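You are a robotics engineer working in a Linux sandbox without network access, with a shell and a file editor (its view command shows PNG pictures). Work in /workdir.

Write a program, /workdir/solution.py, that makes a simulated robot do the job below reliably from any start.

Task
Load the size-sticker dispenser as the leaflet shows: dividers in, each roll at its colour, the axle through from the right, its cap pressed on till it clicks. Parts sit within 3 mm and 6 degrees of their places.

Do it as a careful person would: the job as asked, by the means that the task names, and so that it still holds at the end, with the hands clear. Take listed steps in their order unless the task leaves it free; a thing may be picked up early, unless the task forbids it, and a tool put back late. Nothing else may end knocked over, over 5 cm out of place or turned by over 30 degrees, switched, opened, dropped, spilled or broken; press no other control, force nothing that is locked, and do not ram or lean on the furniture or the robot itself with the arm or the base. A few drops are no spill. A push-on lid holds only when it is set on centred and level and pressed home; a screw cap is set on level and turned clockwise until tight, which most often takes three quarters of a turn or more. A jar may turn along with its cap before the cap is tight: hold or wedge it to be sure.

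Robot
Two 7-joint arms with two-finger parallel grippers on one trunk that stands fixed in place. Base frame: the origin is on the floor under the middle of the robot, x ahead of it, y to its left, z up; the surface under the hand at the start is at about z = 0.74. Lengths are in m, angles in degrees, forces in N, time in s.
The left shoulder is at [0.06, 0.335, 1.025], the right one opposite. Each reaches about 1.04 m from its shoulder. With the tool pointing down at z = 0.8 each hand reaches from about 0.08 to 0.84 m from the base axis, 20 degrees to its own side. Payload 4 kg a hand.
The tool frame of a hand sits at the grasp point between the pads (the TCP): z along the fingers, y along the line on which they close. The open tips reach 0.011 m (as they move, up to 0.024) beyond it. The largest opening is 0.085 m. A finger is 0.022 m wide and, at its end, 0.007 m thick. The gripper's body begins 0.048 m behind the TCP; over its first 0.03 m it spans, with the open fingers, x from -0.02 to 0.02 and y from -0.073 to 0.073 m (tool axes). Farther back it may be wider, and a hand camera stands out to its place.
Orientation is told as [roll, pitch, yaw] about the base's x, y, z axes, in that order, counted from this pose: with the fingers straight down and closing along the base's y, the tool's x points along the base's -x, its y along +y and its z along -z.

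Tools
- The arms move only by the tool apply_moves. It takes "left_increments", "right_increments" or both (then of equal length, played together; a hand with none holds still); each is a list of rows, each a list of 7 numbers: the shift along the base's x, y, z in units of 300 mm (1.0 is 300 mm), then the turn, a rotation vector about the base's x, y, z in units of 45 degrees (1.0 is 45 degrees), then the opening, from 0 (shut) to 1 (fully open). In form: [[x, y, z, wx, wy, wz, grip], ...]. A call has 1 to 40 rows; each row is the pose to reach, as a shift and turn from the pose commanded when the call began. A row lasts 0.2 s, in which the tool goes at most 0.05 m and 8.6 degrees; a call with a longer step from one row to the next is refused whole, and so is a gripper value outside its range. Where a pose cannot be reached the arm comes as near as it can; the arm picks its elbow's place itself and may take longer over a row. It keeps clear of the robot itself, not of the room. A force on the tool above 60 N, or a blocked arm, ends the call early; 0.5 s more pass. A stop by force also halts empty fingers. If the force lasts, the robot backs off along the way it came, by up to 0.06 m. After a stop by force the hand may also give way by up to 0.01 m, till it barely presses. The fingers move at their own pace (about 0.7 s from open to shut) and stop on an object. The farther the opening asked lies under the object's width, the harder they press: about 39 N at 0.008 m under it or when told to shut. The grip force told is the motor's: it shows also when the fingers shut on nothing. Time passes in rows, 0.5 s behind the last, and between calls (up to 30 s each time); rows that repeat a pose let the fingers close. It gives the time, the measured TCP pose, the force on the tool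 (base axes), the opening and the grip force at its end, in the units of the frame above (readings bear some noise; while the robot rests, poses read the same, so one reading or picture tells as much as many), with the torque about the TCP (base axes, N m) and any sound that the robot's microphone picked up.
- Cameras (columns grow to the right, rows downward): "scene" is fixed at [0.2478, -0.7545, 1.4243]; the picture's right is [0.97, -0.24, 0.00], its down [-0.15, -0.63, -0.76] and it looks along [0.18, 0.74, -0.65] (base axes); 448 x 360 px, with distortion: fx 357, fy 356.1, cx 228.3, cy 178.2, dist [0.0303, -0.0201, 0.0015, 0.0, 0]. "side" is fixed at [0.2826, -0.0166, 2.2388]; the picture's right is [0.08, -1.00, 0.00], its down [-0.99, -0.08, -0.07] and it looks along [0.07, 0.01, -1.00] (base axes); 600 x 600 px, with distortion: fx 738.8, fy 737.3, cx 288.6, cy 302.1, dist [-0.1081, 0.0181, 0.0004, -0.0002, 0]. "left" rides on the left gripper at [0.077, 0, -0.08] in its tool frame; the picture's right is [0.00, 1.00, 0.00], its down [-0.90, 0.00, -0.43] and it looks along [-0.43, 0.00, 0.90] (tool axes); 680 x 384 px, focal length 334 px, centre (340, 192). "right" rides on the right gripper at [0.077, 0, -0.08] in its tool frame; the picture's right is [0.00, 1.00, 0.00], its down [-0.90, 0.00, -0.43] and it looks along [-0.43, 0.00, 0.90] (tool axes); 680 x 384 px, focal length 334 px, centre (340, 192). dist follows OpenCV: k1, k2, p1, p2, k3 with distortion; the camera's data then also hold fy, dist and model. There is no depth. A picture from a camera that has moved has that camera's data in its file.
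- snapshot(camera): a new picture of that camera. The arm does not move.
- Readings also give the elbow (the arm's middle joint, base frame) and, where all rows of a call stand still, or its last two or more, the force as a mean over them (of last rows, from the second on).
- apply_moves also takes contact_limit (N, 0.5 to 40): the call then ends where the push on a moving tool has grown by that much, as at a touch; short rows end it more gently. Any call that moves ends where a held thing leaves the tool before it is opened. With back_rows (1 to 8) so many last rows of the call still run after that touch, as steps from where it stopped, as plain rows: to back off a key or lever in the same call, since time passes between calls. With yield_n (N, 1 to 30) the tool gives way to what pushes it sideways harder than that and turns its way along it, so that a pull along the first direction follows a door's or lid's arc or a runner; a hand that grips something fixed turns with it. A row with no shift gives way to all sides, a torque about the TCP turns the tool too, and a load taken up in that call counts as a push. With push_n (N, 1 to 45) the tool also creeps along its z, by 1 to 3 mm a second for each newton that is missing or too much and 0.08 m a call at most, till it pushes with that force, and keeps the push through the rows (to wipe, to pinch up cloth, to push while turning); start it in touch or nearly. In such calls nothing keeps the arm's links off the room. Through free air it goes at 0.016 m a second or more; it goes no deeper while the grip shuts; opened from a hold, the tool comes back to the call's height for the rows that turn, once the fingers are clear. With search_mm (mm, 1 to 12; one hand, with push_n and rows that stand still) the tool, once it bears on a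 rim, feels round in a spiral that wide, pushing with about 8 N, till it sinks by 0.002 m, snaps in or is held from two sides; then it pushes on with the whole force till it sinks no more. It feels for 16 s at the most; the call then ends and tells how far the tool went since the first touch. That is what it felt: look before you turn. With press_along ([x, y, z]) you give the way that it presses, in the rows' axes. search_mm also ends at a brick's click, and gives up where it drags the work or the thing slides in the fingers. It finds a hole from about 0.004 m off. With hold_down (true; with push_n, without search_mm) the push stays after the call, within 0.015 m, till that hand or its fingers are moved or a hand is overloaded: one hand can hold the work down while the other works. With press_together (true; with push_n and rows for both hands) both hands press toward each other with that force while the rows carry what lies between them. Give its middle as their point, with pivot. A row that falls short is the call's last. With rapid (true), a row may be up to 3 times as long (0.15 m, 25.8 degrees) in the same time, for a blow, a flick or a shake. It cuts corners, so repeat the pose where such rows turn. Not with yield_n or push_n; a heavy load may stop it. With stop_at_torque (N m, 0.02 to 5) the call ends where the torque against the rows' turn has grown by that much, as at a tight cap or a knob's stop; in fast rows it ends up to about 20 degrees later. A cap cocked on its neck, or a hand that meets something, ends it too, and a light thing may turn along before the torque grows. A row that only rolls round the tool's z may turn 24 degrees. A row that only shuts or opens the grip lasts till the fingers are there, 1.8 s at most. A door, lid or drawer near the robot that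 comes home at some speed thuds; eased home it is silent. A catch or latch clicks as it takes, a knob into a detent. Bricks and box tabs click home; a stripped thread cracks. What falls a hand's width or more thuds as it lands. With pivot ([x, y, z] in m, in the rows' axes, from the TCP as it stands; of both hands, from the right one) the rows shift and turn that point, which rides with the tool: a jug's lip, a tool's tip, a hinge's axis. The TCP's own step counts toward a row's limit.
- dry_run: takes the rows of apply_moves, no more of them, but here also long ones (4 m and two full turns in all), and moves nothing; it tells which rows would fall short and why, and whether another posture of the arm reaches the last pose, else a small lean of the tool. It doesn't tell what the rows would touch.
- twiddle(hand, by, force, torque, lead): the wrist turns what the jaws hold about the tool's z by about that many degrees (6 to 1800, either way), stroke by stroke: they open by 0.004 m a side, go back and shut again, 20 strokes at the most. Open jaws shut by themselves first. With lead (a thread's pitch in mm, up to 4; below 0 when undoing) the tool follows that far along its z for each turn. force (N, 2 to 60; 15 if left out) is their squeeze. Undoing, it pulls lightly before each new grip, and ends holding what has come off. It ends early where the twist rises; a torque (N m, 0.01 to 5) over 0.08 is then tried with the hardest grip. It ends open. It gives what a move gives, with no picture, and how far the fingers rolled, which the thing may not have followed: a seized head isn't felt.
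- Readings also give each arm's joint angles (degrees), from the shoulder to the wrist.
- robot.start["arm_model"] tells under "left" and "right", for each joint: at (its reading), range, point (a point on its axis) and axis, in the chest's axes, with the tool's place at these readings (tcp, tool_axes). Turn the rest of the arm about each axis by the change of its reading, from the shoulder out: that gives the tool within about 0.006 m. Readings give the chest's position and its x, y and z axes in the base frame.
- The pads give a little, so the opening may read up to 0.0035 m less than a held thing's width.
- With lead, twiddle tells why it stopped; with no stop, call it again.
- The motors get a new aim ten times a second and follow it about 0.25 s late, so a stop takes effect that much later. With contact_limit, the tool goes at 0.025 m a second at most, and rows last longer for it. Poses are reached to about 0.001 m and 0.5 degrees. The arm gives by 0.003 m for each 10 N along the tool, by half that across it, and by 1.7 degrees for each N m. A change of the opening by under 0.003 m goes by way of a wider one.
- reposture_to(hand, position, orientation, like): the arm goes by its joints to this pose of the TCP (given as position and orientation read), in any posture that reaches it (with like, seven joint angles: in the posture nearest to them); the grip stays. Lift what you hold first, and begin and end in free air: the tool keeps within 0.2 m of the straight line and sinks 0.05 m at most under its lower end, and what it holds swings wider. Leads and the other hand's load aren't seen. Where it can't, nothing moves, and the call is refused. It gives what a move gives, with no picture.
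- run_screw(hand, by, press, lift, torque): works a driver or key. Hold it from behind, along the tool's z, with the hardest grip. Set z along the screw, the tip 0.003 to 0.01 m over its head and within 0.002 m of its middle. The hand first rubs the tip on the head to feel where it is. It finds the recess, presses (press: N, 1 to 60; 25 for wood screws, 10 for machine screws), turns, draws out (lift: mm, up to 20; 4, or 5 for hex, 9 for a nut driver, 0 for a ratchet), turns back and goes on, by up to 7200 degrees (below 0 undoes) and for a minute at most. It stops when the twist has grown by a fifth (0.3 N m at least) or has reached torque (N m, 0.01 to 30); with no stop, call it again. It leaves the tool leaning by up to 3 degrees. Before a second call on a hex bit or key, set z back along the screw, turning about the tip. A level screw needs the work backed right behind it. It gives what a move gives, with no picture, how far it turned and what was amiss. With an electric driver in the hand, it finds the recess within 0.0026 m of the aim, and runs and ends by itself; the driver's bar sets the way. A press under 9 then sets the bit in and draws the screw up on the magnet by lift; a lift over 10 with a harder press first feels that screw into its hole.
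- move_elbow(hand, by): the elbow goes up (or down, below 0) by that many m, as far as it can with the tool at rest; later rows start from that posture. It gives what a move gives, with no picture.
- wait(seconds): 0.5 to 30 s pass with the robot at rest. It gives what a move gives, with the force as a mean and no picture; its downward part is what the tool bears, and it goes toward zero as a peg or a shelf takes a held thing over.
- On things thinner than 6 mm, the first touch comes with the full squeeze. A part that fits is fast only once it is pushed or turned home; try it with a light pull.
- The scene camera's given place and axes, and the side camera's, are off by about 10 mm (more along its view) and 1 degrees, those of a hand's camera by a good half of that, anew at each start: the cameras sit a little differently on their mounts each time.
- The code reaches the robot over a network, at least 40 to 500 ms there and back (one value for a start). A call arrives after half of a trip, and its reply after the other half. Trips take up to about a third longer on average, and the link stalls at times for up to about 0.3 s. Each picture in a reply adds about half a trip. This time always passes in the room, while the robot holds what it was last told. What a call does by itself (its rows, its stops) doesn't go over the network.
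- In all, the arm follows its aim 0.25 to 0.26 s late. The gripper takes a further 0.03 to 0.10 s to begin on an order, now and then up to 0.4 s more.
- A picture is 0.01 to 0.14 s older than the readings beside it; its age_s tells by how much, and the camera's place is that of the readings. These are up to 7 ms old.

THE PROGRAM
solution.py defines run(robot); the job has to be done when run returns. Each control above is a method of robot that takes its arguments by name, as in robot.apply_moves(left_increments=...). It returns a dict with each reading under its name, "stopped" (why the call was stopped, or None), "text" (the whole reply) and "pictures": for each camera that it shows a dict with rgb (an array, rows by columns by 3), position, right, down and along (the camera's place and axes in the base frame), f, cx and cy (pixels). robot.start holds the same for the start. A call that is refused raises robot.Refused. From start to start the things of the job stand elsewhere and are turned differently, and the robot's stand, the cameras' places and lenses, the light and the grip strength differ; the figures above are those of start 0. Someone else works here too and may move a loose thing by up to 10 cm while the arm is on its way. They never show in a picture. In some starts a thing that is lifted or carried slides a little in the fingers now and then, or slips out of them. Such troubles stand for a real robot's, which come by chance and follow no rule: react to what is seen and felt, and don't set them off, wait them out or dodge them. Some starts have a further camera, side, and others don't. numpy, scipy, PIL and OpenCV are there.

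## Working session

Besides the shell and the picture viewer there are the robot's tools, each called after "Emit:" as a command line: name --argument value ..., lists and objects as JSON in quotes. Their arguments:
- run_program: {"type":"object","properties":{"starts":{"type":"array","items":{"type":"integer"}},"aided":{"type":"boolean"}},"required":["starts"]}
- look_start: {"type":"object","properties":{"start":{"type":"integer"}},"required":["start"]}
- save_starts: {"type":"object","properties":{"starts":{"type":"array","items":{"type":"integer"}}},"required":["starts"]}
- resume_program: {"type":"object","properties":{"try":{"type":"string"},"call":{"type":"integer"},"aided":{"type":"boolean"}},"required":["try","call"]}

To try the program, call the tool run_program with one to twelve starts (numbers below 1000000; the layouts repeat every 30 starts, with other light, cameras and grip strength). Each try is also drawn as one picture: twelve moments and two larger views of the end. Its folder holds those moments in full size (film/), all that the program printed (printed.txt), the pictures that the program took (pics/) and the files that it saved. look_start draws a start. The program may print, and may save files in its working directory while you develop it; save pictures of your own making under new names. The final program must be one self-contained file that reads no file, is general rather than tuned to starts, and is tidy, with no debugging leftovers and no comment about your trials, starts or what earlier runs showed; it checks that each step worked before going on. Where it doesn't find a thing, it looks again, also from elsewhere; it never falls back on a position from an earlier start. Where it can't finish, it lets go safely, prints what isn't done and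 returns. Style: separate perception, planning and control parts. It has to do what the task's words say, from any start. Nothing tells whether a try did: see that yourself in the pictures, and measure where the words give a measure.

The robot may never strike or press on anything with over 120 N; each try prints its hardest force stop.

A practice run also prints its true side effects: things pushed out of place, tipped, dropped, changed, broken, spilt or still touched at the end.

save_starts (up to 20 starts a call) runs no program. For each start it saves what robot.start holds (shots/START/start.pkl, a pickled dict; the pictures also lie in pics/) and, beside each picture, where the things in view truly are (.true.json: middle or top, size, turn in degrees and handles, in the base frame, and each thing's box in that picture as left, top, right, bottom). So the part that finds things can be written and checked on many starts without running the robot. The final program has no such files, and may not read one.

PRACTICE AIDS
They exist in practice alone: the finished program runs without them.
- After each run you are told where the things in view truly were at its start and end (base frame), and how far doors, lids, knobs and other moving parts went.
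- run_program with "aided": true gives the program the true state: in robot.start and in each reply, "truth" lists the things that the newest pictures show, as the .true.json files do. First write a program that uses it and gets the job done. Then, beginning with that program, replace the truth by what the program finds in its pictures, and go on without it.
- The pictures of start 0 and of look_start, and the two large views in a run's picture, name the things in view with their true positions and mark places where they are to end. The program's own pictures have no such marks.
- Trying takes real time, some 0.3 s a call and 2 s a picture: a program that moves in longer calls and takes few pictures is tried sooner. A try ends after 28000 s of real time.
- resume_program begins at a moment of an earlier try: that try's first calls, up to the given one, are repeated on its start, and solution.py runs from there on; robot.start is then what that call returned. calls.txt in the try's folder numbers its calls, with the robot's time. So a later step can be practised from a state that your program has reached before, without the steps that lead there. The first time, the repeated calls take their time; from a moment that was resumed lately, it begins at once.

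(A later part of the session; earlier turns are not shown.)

```bash
cd /workdir/dev; cat p/30_planning.py
```

```text
# ----------------------------------------------------------------------------------------
# Planning
# ----------------------------------------------------------------------------------------

def posture(side, tool):
    """Joint angles for a tool pose, with the elbow right over the line from shoulder to wrist."""
    reach = tool[:3, 3] - WRIST_LENGTH * tool[:3, 2] - SHOULDERS[side]
    heading = np.arctan2(reach[1], reach[0])
    cosine = (reach @ reach - UPPER_ARM ** 2 - FOREARM ** 2) / (2 * UPPER_ARM * FOREARM)
    bend = np.arccos(np.clip(cosine, -1, 1))
    pitch = (np.arccos(unit(reach)[2])
             - np.arctan2(FOREARM * np.sin(bend), UPPER_ARM + FOREARM * np.cos(bend)))
    forearm = Rotation.from_euler("ZY", [heading, pitch + bend]).as_matrix()
    wrist = forearm.T @ tool[:3, :3] * (-1, -1, 1)
    mirror = 1 if side == "left" else -1
    return np.degrees([-mirror * heading, pitch, 0, bend, mirror * np.arctan2(wrist[1, 2], wrist[0, 2]),
                       np.arccos(np.clip(wrist[2, 2], -1, 1)),
                       mirror * np.arctan2(wrist[2, 1], -wrist[2, 0])])


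def strain(side, tool):
    """Near 0 for an easy posture, and 1 or more where the arm should not go."""
    low = np.array([-110, -40, -90, 18, -100, 10, -160])
    high = np.array([110, 110, 90, 143, 100, 112, 160])
    crowding = 0.18 / norm(place(tool, -WRIST_LENGTH * Z) - SHOULDERS[OTHER_SIDE[side]])
    return float(max(crowding, *abs(2 * posture(side, tool) - low - high) / (high - low)) ** 2)


def lean_of(tool):
    return angle(tool[:3, 2], -Z)


def between(side, start, end, step, turn_step=8.0):
    """Tool poses after start up to end; the tool turns the way round that its last joint can."""
    (yaw, lean), (end_yaw, end_lean) = yaw_and_lean(start), yaw_and_lean(end)
    change = posture(side, end) - posture(side, start)
    expected = (change[0] + change[6]) * (1 if side == "right" else -1)
    turned = end_yaw - yaw + 360 * np.round((expected - end_yaw + yaw) / 360)
    count = int(max(distance(start, end) / step, (abs(turned) + norm(end_lean - lean)) / turn_step)) + 1
    return [frame(start[:3, 3] + share * (end[:3, 3] - start[:3, 3]),
                  attitude(yaw + share * turned, lean + share * (end_lean - lean)))
            for share in np.arange(1, count + 1) / count]


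def route(side, load, start, end, obstacles, margin=12 * MM):
    """Tool poses up from start, across no higher than the load needs, and down to end; or None."""
    poses = [start] + between(side, start, end, 15 * MM, turn_step=5)
    levels = min(start[2, 3], end[2, 3]) + np.arange(0, 0.3, 0.012)

    def at_level(pose, level):
        return shifted(pose, (level - pose[2, 3]) * Z)

    heights = [next((level for level in levels
                     if gap(carried(load, at_level(pose, level)), obstacles, margin) >= margin), None)
               for pose in poses]
    if None in heights:
        return None
    heights[0], heights[-1] = max(heights[0], start[2, 3]), max(heights[-1], end[2, 3])
    heights = np.minimum(np.maximum.accumulate(heights), np.maximum.accumulate(heights[::-1])[::-1])
    heights = np.maximum(np.r_[heights[0], heights[:-1]], np.r_[heights[1:], heights[-1]]).clip(heights)
    path = [at_level(pose, level) for pose, level in zip(poses, heights)]
    if max(strain(side, pose) for pose in path) > max(1.2, strain(side, start) + 0.1):
        return None
    bends = np.flatnonzero(np.r_[True, abs(np.diff(heights, 2)) > 1e-6, True])
    return [path[i] for i in bends] + [end]


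def viewpoint(side, target, offset, yaw, swing, obstacles):
    """A tool pose at that offset from the target, swung about it as the arm's reach demands."""
    wanted = swung(frame(target + offset, attitude(yaw)), swing * Y, target)
    outward = unit(np.cross(Z, target - SHOULDERS[side]))
    changes = itertools.product((0, 0.03, 0.06, 0.09), range(-45, 46, 5))
    for rise, lean in sorted(changes, key=lambda change: 300 * change[0] + abs(change[1])):
        tool = swung(shifted(wanted, -rise * wanted[:3, 2]), lean * outward, target)
        if strain(side, tool) < 0.95 and gap(carried(hand_parts(FULL_OPENING), tool), obstacles) > 15 * MM:
            return tool
    return None


@dataclass(frozen=True, eq=False)
class Grasp:
    tool: np.ndarray                    # in the part's frame
    width: float
    openings: tuple                     # to approach with, the widest that fits first
    cost: float


def grasps(spot, closing, width, openings, depths, leans, cost=0.0):
    """Grasps whose finger tips reach so far beyond the spot (all in mm), from either side."""
    found = []
    for (rank, depth), lean, flip in itertools.product(enumerate(depths), leans, (0, 180)):
        axes = attitude(flip + (90 if closing is X else 0), lean * closing)
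        tcp = np.array(spot) * MM + axes[:, 2] * (depth * MM - finger_reach(width * MM))
        found.append(Grasp(frame(tcp, axes), width * MM, tuple(np.array(openings) * MM), cost + 0.4 * rank))
    return found


ALL_ROUND, HALF_ROUND = range(-180, 180, 15), range(-90, 91, 15)
GRASPS = {
    DIVIDER: (grasps((0, 0, 4), Y, 4, (22, 12), (-12, -22), ALL_ROUND)
              + grasps((0, 0, 0), X, 76, (85,), (11,), ALL_ROUND, cost=1)),
    ROLL: (grasps((0, 0, 0), X, 56, (77, 65), (18, 9), HALF_ROUND)
           + grasps((0, 0, 0), Y, 25, (45, 33), (4, -10), (0,), cost=1)),
    CAP: (grasps((0, 3, 0), X, 22, (46, 30), (7, 3), HALF_ROUND)
          + grasps((0, 0, 0), Y, 20, (40, 28), (7, 2), (0,), cost=1)),
    AXLE: (grasps((0, -13, 0), X, 22, (50, 30), (13, 6), (0,))
           + grasps((0, 70, 0), X, 8, (30, 16), (6,), (0,), cost=1))}

# How a part can rest on the board, in groups from the most useful to the least.
AS_SEATED, TIPPED = [np.eye(3)], [turn(90 * X), turn(-90 * X)]
RESTS = {DIVIDER: [AS_SEATED, [turn(90 * Y), turn(-90 * Y)] + TIPPED, [turn(180 * Y)]],
         ROLL: [AS_SEATED, TIPPED], CAP: [AS_SEATED, TIPPED], AXLE: [AS_SEATED]}

# From a part's seat to where it is brought before it goes in, in the dispenser's frame.
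WAY_IN = {DIVIDER: 50 * MM * Z, ROLL: 92 * MM * Z, AXLE: -(AXLE_LENGTH + 18 * MM) * Y, CAP: 35 * MM * Y}
FITTING_SIDES = {DIVIDER: ("right", "left"), ROLL: ("right", "left"), AXLE: ("right",), CAP: ("left",)}
MOST_LEAN = 62
APPROACH = 60 * MM


def same_poses(part):
    """Poses that differ from the part's only by its symmetry."""
    if part.shape is DIVIDER:
        return [part.pose, part.pose @ frame(rotation=turn(180 * Z))]
    level = frame(part.pose[:3, 3], upright(part.pose[:3, 1]))
    return [level @ frame(rotation=turn(roll * Y)) for roll in ALL_ROUND]


def is_engaged(part, seat):
    """Whether the axle's tip is already in the dispenser, or the cap on that tip."""
    if part.shape not in (AXLE, CAP) or angle(part.pose[:3, 1], seat[:3, 1]) > 20:
        return False
    origin, way = place(inverse(seat), part.pose[:3, 3]), seat[:3, :3].T @ part.pose[:3, 1]
    on_line = norm(origin - way * origin[1] / way[1]) < 5 * MM
    return on_line and (origin[1] > -AXLE_LENGTH if part.shape is AXLE else abs(origin[1]) < 13 * MM)


def backed(tool, length):
    return shifted(tool, -length * tool[:3, 2])


def release_opening(width):
    return min(width + 10 * MM, FULL_OPENING)


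def has_room(tool, opening, obstacles, margin=0.5 * MM):
    """Whether the hand can come to this pose along its fingers, or leave it that way."""
    return all(gap(carried(hand_parts(opening), backed(tool, length)), obstacles, margin) >= margin
               for length in np.array([0, 0.1, 0.25, 0.5, 1]) * APPROACH)


@dataclass(frozen=True, eq=False)
class Pick:
    side: str
    tool: np.ndarray
    width: float
    opening: float
    held: Thing                         # in the tool's frame
    cost: float


class Planner:
    """Works out how to take one part from where it lies to its seat, or a step nearer to it."""

    def __init__(self, bench, name, failed=()):
        self.bench, self.part, self.failed = bench, bench.parts.get(name), failed
        self.obstacles = bench.ground() + bench.things(but=name)

    def picks(self, sides):
        """The grasps that have room and are within reach, the best first; sides gives their costs."""
        part, options = self.part, []
        level = self.bench.level_at(part.centre)
        for pose, grasp in itertools.product(same_poses(part), GRASPS[part.shape]):
            tool = pose @ grasp.tool
            if lean_of(tool) < MOST_LEAN:
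                tips = Thing(fingers(round(grasp.width, 3)), tool).bottom
                tool = shifted(tool, max(0, level + 0.7 * MM - tips) * Z)
                cost = grasp.cost + lean_of(tool) / 30
                cost += sum(distance(tool, other) < 10 * MM and turn_between(tool, other) < 20
                            for other in self.failed)
                later = frame(self.bench.labels.pose[:3, 3], tool[:3, :3])
                for side, extra in sides.items():
                    effort = max(strain(side, tool), strain(side, backed(tool, APPROACH)))
                    if effort < 1:
                        total = cost + extra + (effort + min(strain(side, later), 1)) / 2
                        options.append((total, side, tool, pose, grasp))
        for cost, side, tool, pose, grasp in sorted(options, key=lambda option: option[0]):
            if gap(carried(hand_parts(grasp.width), tool), self.obstacles, MM) > 0.3 * MM:
                for opening in grasp.openings:
                    if has_room(tool, opening, self.obstacles + [part]):
                        yield Pick(side, tool, grasp.width, opening, part.at(inverse(tool) @ pose), cost)
                        break

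    def has_route(self, pick, end):
        load = hand_parts(pick.width) + [pick.held]
        return strain(pick.side, end) < 1 and route(pick.side, load, pick.tool, end, self.obstacles) is not None

    def to_seat(self, pick, seat):
        """The part's pose in the seat and how far above it the fingers must let go, or None."""
        shape = pick.held.shape
        if pick.side not in FITTING_SIDES[shape]:
            return None
        way_in = seat[:3, :3] @ WAY_IN[shape]
        upright_only = shape in (AXLE, CAP)
        goals = [seat] + ([] if upright_only else [seat @ frame(rotation=turn(180 * Z))])
        for goal in sorted(goals, key=lambda goal: turn_between(goal, pick.tool @ pick.held.pose)):
            tool = goal @ inverse(pick.held.pose)
            if lean_of(tool) > (5 if upright_only else 35) or strain(pick.side, tool) > 1:
                continue
            for drop in np.array((0, 3, 6, 9) if shape is ROLL else (0,)) * MM:
                if all(has_room(shifted(tool, drop * Z), opening, self.obstacles)
                       for opening in (pick.width, release_opening(pick.width))):
                    if is_engaged(self.part, seat) or self.has_route(pick, shifted(tool, way_in)):
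                        return goal, drop
                    break
        return None

    def to_board(self, pick, rests):
        """A pose in which to set the part down on the bare board, or None."""
        held, bench = pick.held, self.bench
        spots = bench.GRID[::4, ::4][bench.bare[::4, ::4] > 25 * MM]
        yaws = np.arange(-180, 180, 30)
        for rest in rests:
            if angle(rest @ held.pose[2, :3], -Z) > MOST_LEAN:
                continue
            resting = held.at(frame(rotation=rest))
            lying = shifted(resting.pose, -resting.centre * (1, 1, 0) - resting.bottom * Z)
            options = []
            for yaw in yaws:
                turned = frame(bench.floor * Z, turn(yaw * Z)) @ lying
                footprint = place(turned, held.shape.points[::3])[:, :2]
                room = bench.room(spots[:, None] + footprint).min(axis=1)
                costs = (norm(spots - pick.tool[:2, 3], axis=1) + norm(spots - bench.labels.pose[:2, 3], axis=1)
                         - 8 * room.clip(0, 40 * MM) + turn_between(turned, pick.tool @ held.pose) / 1500)
                options += [(cost, shifted(turned, [*spot, 0]))
                            for cost, spot in zip(costs[room > 12 * MM], spots[room > 12 * MM])]
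            for _, goal in sorted(options, key=lambda option: option[0]):
                tool = goal @ inverse(held.pose)
                handy = min(strain(side, frame(tool[:3, 3], attitude(180))) for side in FITTING_SIDES[held.shape])
                if (max(handy, strain(pick.side, tool), strain(pick.side, backed(tool, APPROACH))) < 0.9
                        and gap([held.at(goal)], bench.things(), 15 * MM) >= 15 * MM
                        and has_room(tool, release_opening(pick.width), self.obstacles, margin=0.1 * MM)
                        and self.has_route(pick, tool)):
                    return goal
        return None

    def plan(self, seats, sides):
        """A pick, the part's next pose and the drop into its seat, which is None on the board."""
        picks = []
        for pick in self.picks(sides):
            picks.append(pick)
            for seat in seats:
                if fitting := self.to_seat(pick, seat):
                    return pick, *fitting
        for rests, pick in itertools.product(RESTS[self.part.shape], picks):
            if (goal := self.to_board(pick, rests)) is not None:
                return pick, goal, None
        return None
```

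```bash
cd /workdir/dev; cat p/40_control.py
```

```text
# ----------------------------------------------------------------------------------------
# Control
# ----------------------------------------------------------------------------------------

TRAVEL, CARRY, NEAR, FINE, CREEP = np.array([45, 22, 5, 1.5, 0.8]) * MM        # length of a row


class Setback(Exception):
    """A step did not go as planned; the job looks again and may try once more."""


class Robot:
    """The robot's controls, its two hands and its newest readings."""

    def __init__(self, controls):
        self.controls = controls
        self.readings = controls.start
        self.hands = {side: Hand(self, side) for side in SHOULDERS}

    def call(self, control, **arguments):
        try:
            return getattr(self.controls, control)(**arguments)
        except self.controls.Refused as reason:
            raise Setback(f"the robot refused {control}: {reason}") from None

    def play(self, rows, **options):
        """Plays rows of tool poses, given for each hand that is to move. Tells why it stopped."""
        for hand, poses in rows.items():
            options[hand.side + "_increments"] = hand.increments(poses)
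        self.readings = self.call("apply_moves", **options)
        for hand, poses in rows.items():
            hand.aim = poses[-1]
        return self.readings["stopped"]

    def heard_click(self):
        return bool(re.search("snap|click", str(self.readings.get("heard"))))


class Hand:
    """One arm with its gripper and camera.

    Rows count from the pose last commanded, which the robot does not tell, so the hand
    keeps its own estimate of it (aim) and refines that with each reading in free air.
    """

    def __init__(self, robot, side):
        self.robot, self.side = robot, side
        self.aim = self.pose
        self.opening = FULL_OPENING
        self.camera = None
        self.pick = None            # how it holds a part, if it does
        self.doubt = 1.0            # variance of the aim's position, mm^2
        self.scatter = 0.5          # variance of the tool about its aim, mm^2

    def reading(self, name):
        return np.array(self.robot.readings[f"{self.side}_{name}"])

    @property
    def pose(self):
        turned = Rotation.from_euler("xyz", self.reading("orientation"), degrees=True)
        return frame(self.reading("position"), turned.as_matrix() @ TOOL_DOWN)

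    @property
    def load(self):
        """The gripper and what it holds, in the tool's frame."""
        return hand_parts(self.pick.width) + [self.pick.held] if self.pick else hand_parts(self.opening)

    def tool_for(self, pose):
        """The tool's pose that puts the held part at this one."""
        return pose @ inverse(self.pick.held.pose)

    def picture(self):
        picture = self.robot.call("snapshot", camera=self.side)["pictures"][self.side]
        self.camera = self.camera or Camera(picture, self.pose)
        return View(picture, self.camera, self.pose, float(self.reading("grip_width")))

    def increments(self, poses):
        shifts = [(pose[:3, 3] - self.aim[:3, 3]) / 0.3 for pose in poses]
        turns = [turn_vector(pose[:3, :3] @ self.aim[:3, :3].T) / 45 for pose in poses]
        return np.c_[shifts, turns, [self.opening / FULL_OPENING] * len(poses)].tolist()

    def move(self, *stops, touch=None):
        """Goes through stops, each a pose and the row length on the way to it.

        With touch (N) it ends at a contact and then returns True.
        """
        rows = [self.aim]
        for pose, step in stops:
            rows += between(self.side, rows[-1], pose, step)
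        options = {"contact_limit": touch} if touch else {}
        while len(rows) > 1:
            path = list(itertools.takewhile(lambda row: turn_between(row, rows[0]) < 165, rows[:41]))
            rows = rows[len(path) - 1:]
            stopped = self.robot.play({self: path[1:]}, **options)
            fell_short = "out of reach" in self.robot.readings["text"]
            self.update_aim(path, stopped, fell_short, free=not touch)
            self.check_hold(stopped)
            if stopped and touch:
                return True
            if stopped or fell_short:
                raise Setback(f"the {self.side} arm did not get there: {stopped or 'out of reach'}")
        return False

    def is_at(self, pose):
        return distance(self.pose, pose) < 10 * MM and turn_between(self.pose, pose) < 3

    def update_aim(self, path, stopped, fell_short, free):
        measured = self.pose
        if stopped and "row's line" in stopped:
            row = min(int(re.search(r"row (\d+)", stopped).group(1)), len(path) - 1)
            start = path[row - 1][:3, 3]
            way = unit(path[row][:3, 3] - start)
            self.aim = frame(start + way * (way @ (measured[:3, 3] - start)), path[row][:3, :3])
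            self.doubt += 0.1
        elif stopped or fell_short or not self.is_at(path[-1]):
            self.aim, self.doubt = measured, 1.0
        else:
            steps = [distance(a, b) / MM for a, b in zip(path, path[1:])]
            for step in steps:
                if step > 0.1:
                    self.scatter = 0.55 * self.scatter + 0.45 * min(1.2, 0.04 + 0.04 * step)
            if free and sum(steps) > 2:
                self.doubt += 0.0005 * sum(steps)
                gain = self.doubt / (self.doubt + self.scatter + 0.03)
                position = (1 - gain) * self.aim[:3, 3] + gain * measured[:3, 3]
                self.aim, self.doubt = frame(position, measured[:3, :3]), self.doubt * (1 - gain)

    def is_twisted(self):
        """Whether the arm has strayed from the posture that the plans count on."""
        return abs(self.reading("joint angles") - posture(self.side, self.aim)).max() > 75

    def reposture(self, pose):
        angles = Rotation.from_matrix(pose[:3, :3] @ TOOL_DOWN).as_euler("xyz", degrees=True)
        self.robot.readings = self.robot.call(
            "reposture_to", hand=self.side, position=pose[:3, 3].tolist(), orientation=angles.tolist(),
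            like=posture(self.side, pose).tolist())
        self.aim, self.doubt = self.pose, 1.0

    def set_opening(self, opening):
        self.opening, self.pick = opening, None
        self.robot.play({self: [self.aim]})

    def holds(self, width):
        return max(width / 2, width - 4 * MM) < self.reading("grip_width") < width + 1.5 * MM

    def check_hold(self, stopped=None):
        if self.pick and ("left the tool" in (stopped or "") or not self.holds(self.pick.width)):
            self.let_go()
            raise Setback("the part left the fingers")

    def take(self, pick):
        """From where the approach begins, goes in and grips."""
        self.set_opening(pick.opening)
        self.move((backed(pick.tool, 6 * MM), NEAR), (pick.tool, FINE), touch=4)
        miss = place(inverse(pick.tool), self.pose[:3, 3])
        if norm(miss) < 2.5 * MM:
            self.set_opening(0.0)
            if self.holds(pick.width):
                self.pick = replace(pick, held=pick.held.at(shifted(pick.held.pose, -miss * (1, 0, 1))))
                return
            self.set_opening(pick.opening)
        self.back_off()
        raise Setback("the fingers did not get hold of the part")

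    def let_go(self):
        self.set_opening(release_opening(self.pick.width))
        self.back_off()

    def back_off(self):
        self.move((backed(self.aim, 10 * MM), NEAR), (backed(self.aim, APPROACH), CARRY))


def set_down(hand, goal):
    """From just above the goal, lowers the held part till it touches and lets go."""
    hand.move((shifted(hand.tool_for(goal), -5 * MM * Z), FINE), touch=2)
    hand.let_go()


def lower_in(hand, seat, drop):
    """From above its seat, feels the way in with a divider or a roll and lets go there."""
    rim, nudge = (21 * MM, 0.6 * MM) if hand.pick.held.shape is DIVIDER else (76 * MM, 1.2 * MM)
    for count in (0, 1, -1, 2, -2):
        end = shifted(hand.tool_for(seat), count * nudge * seat[:3, 1])
        hand.move((shifted(end, (rim + 14 * MM) * Z), FINE))
        hand.move((shifted(end, (rim - 3 * MM) * Z), CREEP), (shifted(end, (drop or -2 * MM) * Z), NEAR), touch=3)
        if hand.pose[2, 3] - end[2, 3] < drop + 16 * MM:
            return hand.let_go()
        hand.move((shifted(end, (rim + 14 * MM) * Z), NEAR))
    raise Setback("the part does not go into its seat")


PECKS = [radius * MM * np.array([np.sin(way), 0, -np.cos(way)])
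         for radius, count in ((0.8, 6), (1.6, 12)) for way in np.arange(count) * 2 * np.pi / count]


class Push:
    """Moves the held axle or cap along the axle's line; depths count from its seat, inwards."""

    def __init__(self, hand, seat):
        self.hand, self.line = hand, seat
        self.inward = 1 if hand.pick.held.shape is AXLE else -1

    @property
    def depth(self):
        return self.inward * place(inverse(self.line), (self.hand.pose @ self.hand.pick.held.pose)[:3, 3])[1]

    def move(self, *stops, touch=4):
        return self.hand.move(*((self.hand.tool_for(self.line @ frame(self.inward * depth * Y)), step)
                                for depth, step in stops), touch=touch)

    def find_hole(self, pivot=None, lever=None):
        """Tries all round the spot where the tip was stopped, by shifting or about a pivot."""
        line, stop = self.line, self.depth
        for peck in PECKS:
            self.move((stop - 2.5 * MM, FINE), touch=None)
            offset = line[:3, :3] @ peck
            self.line = (shifted(line, offset) if pivot is None else
                         swung(line, np.degrees(np.cross(line[:3, 1], offset) / lever), pivot))
            self.move((stop - 2.5 * MM, CREEP), touch=None)
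            self.move((stop + 6 * MM, CREEP))
            if self.depth > stop + 4 * MM:
                return
        self.line = line
        raise Setback("the hole was not found")

    def run(self, stops, near_enough):
        """Goes through stops till something holds it up at a depth that is near enough."""
        for _ in range(4):
            if not self.move(*(stop for stop in stops if stop[0] > self.depth)) or self.depth > near_enough:
                return
            tip = self.depth + AXLE_LENGTH
            if self.inward > 0 and tip > 12 * MM:
                self.find_hole(self.line[:3, 3], tip)
            else:
                self.find_hole()
        raise Setback("the part does not go all the way in")

    def withdraw(self):
        self.move((-norm(WAY_IN[self.hand.pick.held.shape]), NEAR), touch=None)


def thread_axle(hand, seat):
    """Pushes the axle through, slowly at the two end plates, and lets go."""
    push = Push(hand, seat)
    try:
        push.run([(-AXLE_LENGTH + 8 * MM, CREEP), (-24 * MM, NEAR), (8 * MM, CREEP)], near_enough=-4 * MM)
    except Setback:
        if hand.pick:
            push.withdraw()
        raise
    push.move((push.depth - MM, CREEP), touch=None)
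    hand.let_go()


def press_cap(robot, seat):
    """Pushes the cap onto the axle, whose knob the right hand holds, till it clicks."""
    left, right = robot.hands["left"], robot.hands["right"]
    push = Push(left, seat)
    try:
        push.run([(-20 * MM, FINE), (0, CREEP)], near_enough=-7 * MM)
    except Setback:
        if left.pick:
            push.withdraw()
        raise
    clicked = robot.heard_click()
    starts = {left: (left.aim, -seat[:3, 1]), right: (right.aim, seat[:3, 1])}

    def squeeze(*lengths):
        stopped = robot.play({hand: [shifted(start, length * MM * way) for length in lengths]
                              for hand, (start, way) in starts.items()})
        return stopped or max(norm(hand.reading("ft_force")) for hand in starts) > 30

    length = 0
    while not clicked and length < 24:
        length += 2
        overloaded = squeeze(length - 1, length, length)
        clicked = robot.heard_click()
        if overloaded:
            break
    squeeze(length / 2, 1, 1)
    for hand in starts:
        hand.let_go()
    if not clicked:
        raise Setback("the cap did not click")
```

```bash
cd /workdir/dev; cat p/50_job.py; cat spy.py; cat x_cap.py
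```

```text
# ----------------------------------------------------------------------------------------
# The job
# ----------------------------------------------------------------------------------------

PARKED = {"left": frame((0.33, 0.47, 1.05), attitude(180)), "right": frame((0.33, -0.55, 1.05), attitude(180))}
TALLEST = 0.09                          # nothing on the board stands higher
MOST_MOVES, MOST_SETBACKS = 45, 14

# Ways to look at a spot: the tool's offset from it, its yaw, and its swing about the base's y.
FROM_AFAR = ((-0.04, 0, 0.3), 180, 0)
FROM_CLOSE = [((0, 0.07, 0.13), 180, 0), ((0, 0, 0.14), 180, -32), ((0, -0.07, 0.13), 180, 0)]
FOR_CALIBRATION = [((0, 0.11, 0.13), 180, 0), ((0, -0.11, 0.13), 180, 0), ((-0.03, 0, 0.13), 180, -25),
                   ((0.04, 0, 0.22), 180, 0), ((0, 0, 0.14), 270, 0), ((0, 0, 0.14), 90, 0)]
BESIDE_THE_AXLE = [((-0.1, 0, 0.11), 270, 0), ((0.1, 0, 0.11), 270, 0)]


class Job:
    def __init__(self, controls):
        self.robot = Robot(controls)
        self.hands = self.robot.hands
        self.bench = None
        self.last_side = "right"
        self.just_seen = None           # the part that was looked at last, if nothing moved since
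        self.failed_grasps = []
        self.surveys = 0
        self.clicked = False

    # Getting about

    def obstacles(self, hand):
        """What the hand must keep clear of; an empty one stays above all that is on the board."""
        other = self.hands[OTHER_SIDE[hand.side]]
        things = carried(other.load, other.aim)
        if self.bench:
            things += self.bench.ground() + self.bench.things()
        if not hand.pick:
            things.append(Thing(SLAB, frame((TABLE_HEIGHT + BOARD_THICKNESS + TALLEST) * Z)))
        return things

    def make_way_for(self, hand):
        other = self.hands[OTHER_SIDE[hand.side]]
        if not other.pick and distance(other.aim, PARKED[other.side]) > 0.02:
            self.travel(other, PARKED[other.side])
        self.last_side = hand.side

    def go(self, hand, pose):
        self.make_way_for(hand)
        self.travel(hand, pose)

    def travel(self, hand, pose):
        if not hand.pick and hand.is_twisted():
            hand.move((shifted(hand.aim, max(0, TABLE_HEIGHT + 0.22 - hand.aim[2, 3]) * Z), CARRY))
            hand.reposture(PARKED[hand.side])
        path = route(hand.side, hand.load, hand.aim, pose, self.obstacles(hand))
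        if path is None and not hand.pick:
            hand.move((shifted(hand.aim, max(0, TABLE_HEIGHT + 0.22 - hand.aim[2, 3]) * Z), CARRY))
            hand.reposture(PARKED[hand.side])
            path = route(hand.side, hand.load, hand.aim, pose, self.obstacles(hand))
        if path is None:
            raise Setback(f"the {hand.side} hand has no way there")
        hand.move(*((stop, CARRY if hand.pick else TRAVEL) for stop in path + [pose]))

    # Looking

    def look(self, target, ways, side=None):
        """Views of the target, by the given hand or the one that has it easier."""
        def effort(side):
            return strain(side, frame(target + 0.14 * Z, attitude(180))) + 0.3 * (side != self.last_side)

        hand, views = self.hands[side or min(self.hands, key=effort)], []
        for way in ways:
            tool = viewpoint(hand.side, target, *way, self.obstacles(hand))
            if tool is not None:
                self.go(hand, tool)
                if hand.opening < FULL_OPENING:
                    hand.set_opening(FULL_OPENING)
                views.append(hand.picture())
        return views

    def find_dispenser(self):
        """Finds the dispenser by its labels and calibrates both hands' cameras on them."""
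        height = TABLE_HEIGHT + BOARD_THICKNESS + AXLE_HEIGHT + LABEL_CENTRES[0, 2]
        for y, x in itertools.product((-0.15, 0.1, -0.4, 0.35), (0.43, 0.55, 0.33)):
            views = self.look(np.array([x, y, height]), [FROM_AFAR])
            if views and (found := find_labels(views[0], height)):
                pose, colours = found[0], [found[1][bay][0] for bay in range(len(BAYS))]
                for side in ("right", "left"):
                    views += self.look(place(pose, LABEL_CENTRES.mean(axis=0)), FOR_CALIBRATION, side)
                labels = calibrate(pose, views, colours, [hand.camera for hand in self.hands.values()])
                if support(labels, views, [Thing(WALLS, labels.pose)]) > SURE:
                    self.bench = Bench(labels, colours)
                    return
        raise Setback("the dispenser was not found")

    def survey(self):
        """Looks along the whole board, each time from other places, and finds all parts anew."""
        bench, views = self.bench, []
        middle = bench.board.centre if bench.board else bench.labels.centre
        shift = (0, 0.05, -0.04)[self.surveys % 3]
        for i, y in enumerate(np.linspace(0.36, -0.36, 7)):
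            swing = -20 * ((i + self.surveys) % 2)
            views += self.look(middle + (shift, y, 0), [((0.06, 0, 0.28), 180, swing)])
        self.surveys, self.just_seen = self.surveys + 1, None
        bench.map_board(views)
        bench.track_dispenser(views, slack=2 * MM)
        for name in sorted(self.loose_parts(), key=lambda name: name not in bench.parts):
            bench.locate(name, views)
            if name in bench.parts and self.surveys == 1 and not bench.is_seated(name):
                bench.note_holder(name)

    def loose_parts(self):
        """Once the axle is through, it keeps the dividers and rolls in place."""
        return ["axle", "cap"] if self.bench.is_seated("axle") else list(self.bench.kit)

    def inspect(self, name):
        """Looks closely at a part; one that is lost may be hidden in the dispenser."""
        bench = self.bench
        for _ in range(2):
            known = bench.parts.get(name) or bench.kit[name].at(bench.seats(bench.kit[name])[0])
            views = self.look(known.centre, FROM_CLOSE)
            remote = norm(known.centre - bench.labels.centre) > 0.11
            bench.track_dispenser(views, slack=(2 if remote else 0.7) * MM)
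            bench.locate(name, views)
            if name not in bench.parts:
                raise Setback(f"the {name} was not found")
            if norm(bench.parts[name].centre - known.centre) < 0.04:
                break
        if name == "cap" and not is_engaged(bench.parts[name], bench.along_axle(CAP_SEAT)):
            self.find_bore(views)
        self.just_seen = name

    def find_bore(self, views):
        """Turns the cap's frame round if its bore is at the other end."""
        cap = self.bench.parts["cap"]
        for end in (1, -1, 0):
            sign = bore_sign(cap, views)
            if abs(sign) > 0.6:
                self.bench.parts["cap"] = cap.at(cap.pose @ frame(rotation=turn(180 * (sign < 0) * Z)))
                return
            out = end * unit(cap.pose[:3, 1] * (1, 1, 0))
            yaw = np.degrees(np.arctan2(-out[1], -out[0]))
            views = views + self.look(cap.centre, [(0.12 * out + 0.115 * Z, yaw, 0)])
        raise Setback("the cap's bore does not show")

    def check_held(self, hand, views):
        """Measures how the part really sits in the fingers."""
        hand.check_hold()
        held = find_held(hand.pick.held.at(hand.pose @ hand.pick.held.pose), views, self.bench.things())
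        if held:
            hand.pick = replace(hand.pick, held=held.at(inverse(hand.pose) @ held.pose))

    # Working

    def to_do(self):
        """The parts that are not yet in place, in the leaflet's order."""
        bench = self.bench

        def remoteness(name):
            return distance(bench.parts[name].pose, bench.labels.pose) if name in bench.parts else np.inf

        dividers = sorted((name for name in bench.kit if bench.kit[name].shape is DIVIDER), key=remoteness)
        order = dividers + [f"{colour} roll" for colour in bench.colours] + ["axle"]
        names = [name for name in order if name in self.loose_parts() and not bench.is_seated(name)]
        return names + ([] if self.clicked else ["cap"])

    def planner(self, name):
        return Planner(self.bench, name, self.failed_grasps)

    def advance(self, name):
        """Takes the part to its seat or, where no grasp allows that, to a better place."""
        bench, self.just_seen = self.bench, None
        sides = {side: 0.3 * (side != self.last_side) for side in self.hands}
        plan = self.planner(name).plan(bench.free_seats(name), sides)
        if plan is None:
            raise Setback(f"the fingers have no way to the {name}")
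        pick, goal, drop = plan
        hand = self.grasp(pick)
        part = bench.parts.pop(name)
        if drop is None:
            self.lift(hand)
            self.put_aside(hand, goal)
        else:
            goal = self.fit(hand, goal, drop, is_engaged(part, goal))
        bench.parts[name] = part.at(goal)
        self.inspect(name)

    def grasp(self, pick):
        hand = self.hands[pick.side]
        self.go(hand, backed(pick.tool, APPROACH))
        self.failed_grasps.append(pick.tool)
        hand.take(pick)
        self.failed_grasps.pop()
        return hand

    def lift(self, hand):
        if hand.move((shifted(hand.aim, 22 * MM * Z), NEAR), touch=10):
            self.failed_grasps.append(hand.pick.tool)
            hand.let_go()
            raise Setback("the part is stuck")

    def put_aside(self, hand, goal):
        self.go(hand, shifted(hand.tool_for(goal), 16 * MM * Z))
        set_down(hand, goal)

    def fit(self, hand, seat, drop, engaged):
        """Brings the held part before its seat, checks on the dispenser and puts it in."""
        bench, shape = self.bench, hand.pick.held.shape
        local = inverse(bench.labels.pose) @ seat
        if not engaged:
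            self.lift(hand)
            self.bring_before(hand, local)
        if shape is CAP:
            self.hold_knob()
            if not engaged:
                self.check_held(hand, [hand.picture()])
        seat = bench.labels.pose @ local
        if shape is AXLE:
            thread_axle(hand, seat)
        elif shape is CAP:
            press_cap(self.robot, seat)
            self.clicked = True
        else:
            lower_in(hand, seat, drop)
        return seat

    def bring_before(self, hand, local):
        """Carries the held part to where its way in begins, and makes sure of the dispenser."""
        bench, shape = self.bench, hand.pick.held.shape
        for _ in range(3):
            labels = bench.labels
            start = labels.pose @ frame(WAY_IN[shape]) @ local
            self.go(hand, hand.tool_for(start))
            if shape is CAP:
                return
            self.check_dispenser(hand)
            if bench.labels is labels:
                if shape is AXLE:
                    self.check_held(hand, self.look(place(start, AXLE_LENGTH * Y), BESIDE_THE_AXLE, "left"))
                    self.make_way_for(hand)
                return
        raise Setback("the dispenser does not stay where it is")

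    def check_dispenser(self, hand):
        """Looks past the held part at the labels; where they are hidden, from right above them."""
        bench, start = self.bench, hand.aim
        axle = hand.pick.held.shape is AXLE
        views = self.look(bench.labels.centre, FROM_CLOSE[:1], "left") if axle else [hand.picture()]
        if bench.track_dispenser(views, 2 * MM, carried([hand.pick.held], hand.pose)):
            return
        if not axle:
            ahead = views[0].on_level(views[0].principal[None] * (1, 0.4), bench.labels.centre[2])[0]
            self.go(hand, shifted(start, bench.labels.centre - ahead + 20 * MM * Z))
            if bench.track_dispenser([hand.picture()], 2 * MM, carried([hand.pick.held], hand.pose)):
                return self.go(hand, start)
        raise Setback("the dispenser does not show where it was")

    def hold_knob(self):
        axle = self.bench.parts["axle"]
        planner = self.planner("axle")
        planner.obstacles += carried(self.hands["left"].load, self.hands["left"].aim)
        for pick in planner.picks({"right": 0}):
            if place(inverse(axle.pose), pick.tool[:3, 3])[1] < 0:
                return self.grasp(pick)
        raise Setback("the fingers have no way to the axle's knob")

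    def empty_hands(self):
        """Sets down whatever the hands hold."""
        for hand in self.hands.values():
            if hand.pick and self.bench.is_seated("axle") and hand.pick.held.shape is AXLE:
                hand.let_go()
        for hand in self.hands.values():
            if hand.pick:
                pick = replace(hand.pick, tool=hand.aim)
                goal = self.planner(None).to_board(pick, sum(RESTS[pick.held.shape], []))
                if goal is not None:
                    with contextlib.suppress(Setback):
                        self.put_aside(hand, goal)
            if hand.pick:
                with contextlib.suppress(Setback):
                    hand.move((frame([*hand.aim[:2, 3], self.bench.floor], hand.aim[:3, :3]), NEAR), touch=2)
            if hand.pick:
                hand.let_go()

    def work(self):
        """Works till all is in place, looking at everything again after each setback."""
        setbacks, moves, unsure = 0, 0, True
        while setbacks < MOST_SETBACKS and moves < MOST_MOVES:
            try:
                if self.bench is None:
                    self.find_dispenser()
                if unsure:
                    self.empty_hands()
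                    self.survey()
                    unsure = False
                if not self.to_do():
                    return
                name = self.to_do()[0]
                if name != self.just_seen:
                    self.inspect(name)
                else:
                    moves += 1
                    self.advance(name)
            except Setback as reason:
                print(f"Setback: {reason}.")
                setbacks, unsure = setbacks + 1, True

    def finish(self):
        """Lets go, takes the hands out of the way and tells how far the job got."""
        for action in (self.empty_hands, *(functools.partial(self.travel, hand, PARKED[side])
                                           for side, hand in self.hands.items())):
            try:
                action()
            except Setback as reason:
                print(f"Setback: {reason}.")
        left_over = self.to_do() if self.bench else ["all parts"]
        print(f"Not in place: {', '.join(left_over)}." if left_over else "The dispenser is loaded.")


def run(robot):
    job = Job(robot)
    job.work()
    job.finish()


# ---------------- development harness ----------------
import pickle, time, traceback
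np.set_printoptions(precision=2, suppress=True, linewidth=220)
class Spy:
    def __init__(s, r): s.r=r; s.start=r.start; s.Refused=r.Refused; s.log=[]; s.truth={}; s.T=r.start.get('truth') or []; s.t=0; s.n=0
    def __getattr__(s, n):
        f=getattr(s.r,n)
        def g(**kw):
            o=f(**kw); s.n+=1
            if o.get('truth'): s.T=o['truth']
            s.t=o.get('time_s',s.t)
            s.log.append((n,kw,{k:v for k,v in o.items() if k!='pictures'}))
            ex=[l for l in o['text'].split('\n') if not l.startswith(('left','right','chest','time','stopped in row'))]
            if n!='snapshot' and (ex or o.get('heard') or (o.get('stopped') and 'as was asked' not in o['stopped'])): print('      [%d] !'%s.n,o.get('heard'),(o.get('stopped') or '')[:150],[e[:150] for e in ex])
            return o
        return g
G={'views':[],'events':[]}
def wrap(cls,name,after=None,before=None):
    f=getattr(cls,name) if cls else globals()[name]
    def g(*a,**k):
        if before: before(*a,**k)
        t=time.process_time(); r=f(*a,**k)
        if after: after(r,time.process_time()-t,*a,**k)
        return r
    setattr(cls,name,g) if cls else globals().__setitem__(name,g)
def rel(p): return ((np.array(p)-G['B'])/MM).round(1)
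def truth_of(b,views=None):
    n={DIVIDER:'divider',CAP:'end cap',AXLE:'axle'}.get(b.shape) or b.colour+' st'
    cen=place(b.pose,(b.shape.corners.max(0)+b.shape.corners.min(0))/2)
    tr=[t for T in ([v.truth for v in views] if views else [G['spy'].T]) for t in T or [] if n in t['name']]
    own='at %s tilt %.1f yaw %.1f'%(rel(cen),angle(b.pose[:3,2] if b.shape is DIVIDER else b.pose[:3,1],Z),np.degrees(np.arctan2(-b.pose[0,1],b.pose[1,1])))
    if not tr: return own
    t=min(tr[::-1],key=lambda t:round(norm(t['centre']-cen),3)); return own+' | err %s true tilt %.1f yaw %.1f'%(((cen-t['centre'])*1000).round(1),t['tilt'],t['yaw'])
LOG=open('log.txt','w'); _print=print
def print(*a,**k): _print(*a,file=LOG,flush=True)
def say(*a): print('[%d %.0fs]'%(G['spy'].n,G['spy'].t),*a)
_view=View.__init__
def view_init(self,picture,camera,tool,opening):
    _view(self,picture,camera,tool,opening); self.truth=G['spy'].T; self.id=len(G['views'])
    G['views'].append(dict(pic={k:(cv2.imencode('.png',v)[1] if k=='rgb' else v) for k,v in picture.items()},tool=tool,width=opening,side=G['spy'].log[-1][1]['camera'],truth=self.truth,call=G['spy'].n))
View.__init__=view_init
def state(b): return dict(labels=b.labels.pose,colours=b.colours,parts={n:p.pose for n,p in b.parts.items()},holders={n:p.pose for n,p in b.holders.items()})
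def bench_made(r,t,b,labels,colours):
    G['B']=labels.pose[:3,3]-[0.05,0,0.038]; say('dispenser',G['B']*1000,turn_vector(labels.pose[:3,:3]),[h.camera.error*([1000]*3+[1]*3) for h in G['job'].hands.values()])
    G['cams']={k:h.camera.error for k,h in G['job'].hands.items()}
wrap(Bench,'__init__',bench_made)
wrap(Bench,'locate',lambda r,t,b,n,v: say('  locate',n,'v%d-%d'%(v[0].id,v[-1].id) if v else 'no views','%.2f'%r,truth_of(b.parts[n],v) if n in b.parts else 'LOST','SEATED' if b.is_seated(n) else '','%.1fs'%t),
     lambda b,n,v: G['events'].append(('locate',n,[x.id for x in v],state(b))))
wrap(Bench,'track_dispenser',lambda r,t,b,v,*a,**k: (not r or norm(rel(b.labels.pose[:3,3])[:2]-G.get('K',[50,0]))>0.6) and (G.__setitem__('K',rel(b.labels.pose[:3,3])[:2]),say('  track',r,'v%d'%v[0].id,rel(b.labels.pose[:3,3]),turn_vector(b.labels.pose[:3,:3])[2].round(2))),
     lambda b,v,*a,**k: G['events'].append(('track',None,[x.id for x in v],state(b))))
def planned(r,t,pl,seats,sides):
    if r is None: return say('PLAN none %.1fs'%t)
    p,goal,drop=r; put=goal@inverse(p.held.pose)
    say('PLAN %s w%.0f o%.0f yaw %.0f lean %.0f cost %.2f -> %s yaw %.0f lean %.0f drop %s %.1fs'%(p.side,p.width/MM,p.opening/MM,yaw_and_lean(p.tool)[0],lean_of(p.tool),p.cost,rel(goal[:3,3]),yaw_and_lean(put)[0],lean_of(put),drop,t))
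wrap(Planner,'plan',planned,lambda pl,seats,sides: G['events'].append(('plan',G.get('name'),None,state(pl.bench))))
wrap(Job,'advance',None,lambda j,n: G.__setitem__('name',n))
wrap(None,'find_held',lambda r,t,p,v,o: say('  held v%d'%v[0].id,'none' if r is None else '%s turn %s sup %.2f %s'%((r.centre-p.centre)/MM,turn_vector(r.pose[:3,:3]@p.pose[:3,:3].T),support(r,v,o),truth_of(r,v))),
     lambda p,v,o: G['events'].append(('held',(G.get('name'),p.pose),[x.id for x in v],state(G['job'].bench))))
wrap(None,'bore_sign',lambda r,t,c,v: say('  bore %.2f'%r))
wrap(Hand,'reposture',None,lambda h,p: say('  reposture',h.side,h.reading('joint angles'),posture(h.side,h.aim)))
wrap(Hand,'move',lambda r,t,h,*s,touch=None: r and say('    touch',h.side,'short',((h.pose[:3,3]-s[-1][0][:3,3])/MM).round(1),h.reading('ft_force')))
wrap(Hand,'take',lambda r,t,h,p: say('    grip %.1f'%(h.reading('grip_width')/MM),'miss',(h.pose[:3,3]-p.tool[:3,3])/MM,'F',h.reading('ft_force')))
def run(robot):
    G['spy']=Spy(robot); G['job']=job=Job(G['spy'])
    try:
        setup(job); job.work(); job.finish(); say('end')
    except Exception: traceback.print_exc(); print(traceback.format_exc())
    finally:
        _print(*[l[:110] for l in open('log.txt').read().split('\n') if l.startswith(('Setback','Not in','The disp','Trace','TEST'))][-6:],sep='\n')
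        pickle.dump(dict(views=G['views'],events=G['events'],log=G['spy'].log,cams=G.get('cams'),B=G.get('B')),open('data.pkl','wb'))
MOST_SETBACKS=6
def setup(job): pass

def setup(job):
    job.find_dispenser(); b=job.bench
    c=G['B']+[-0.099,0.06,0.011]
    b.parts['cap']=b.kit['cap'].at(frame(c)); b.note_holder('cap')
    views=job.look(c,FROM_CLOSE); b.locate('cap',views); cap=b.parts['cap']
    for end in (-1,1):
        out=end*Y; yaw=np.degrees(np.arctan2(-out[1],-out[0]))
        job.look(cap.centre,[(0.07*out+0.115*Z,yaw,0),(0.13*out+0.115*Z,yaw,0)])
    pick=next(p for p in job.planner('cap').picks({'left':0}) if abs(yaw_and_lean(p.tool)[0]+90)<10)
    hand=job.grasp(pick); b.parts.pop('cap'); job.lift(hand)
    job.go(hand,hand.tool_for(b.labels.pose@frame(WAY_IN[CAP])@frame(CAP_SEAT*Y)))
    job.check_held(hand,[hand.picture()])
    job.work=job.finish=lambda:None
```

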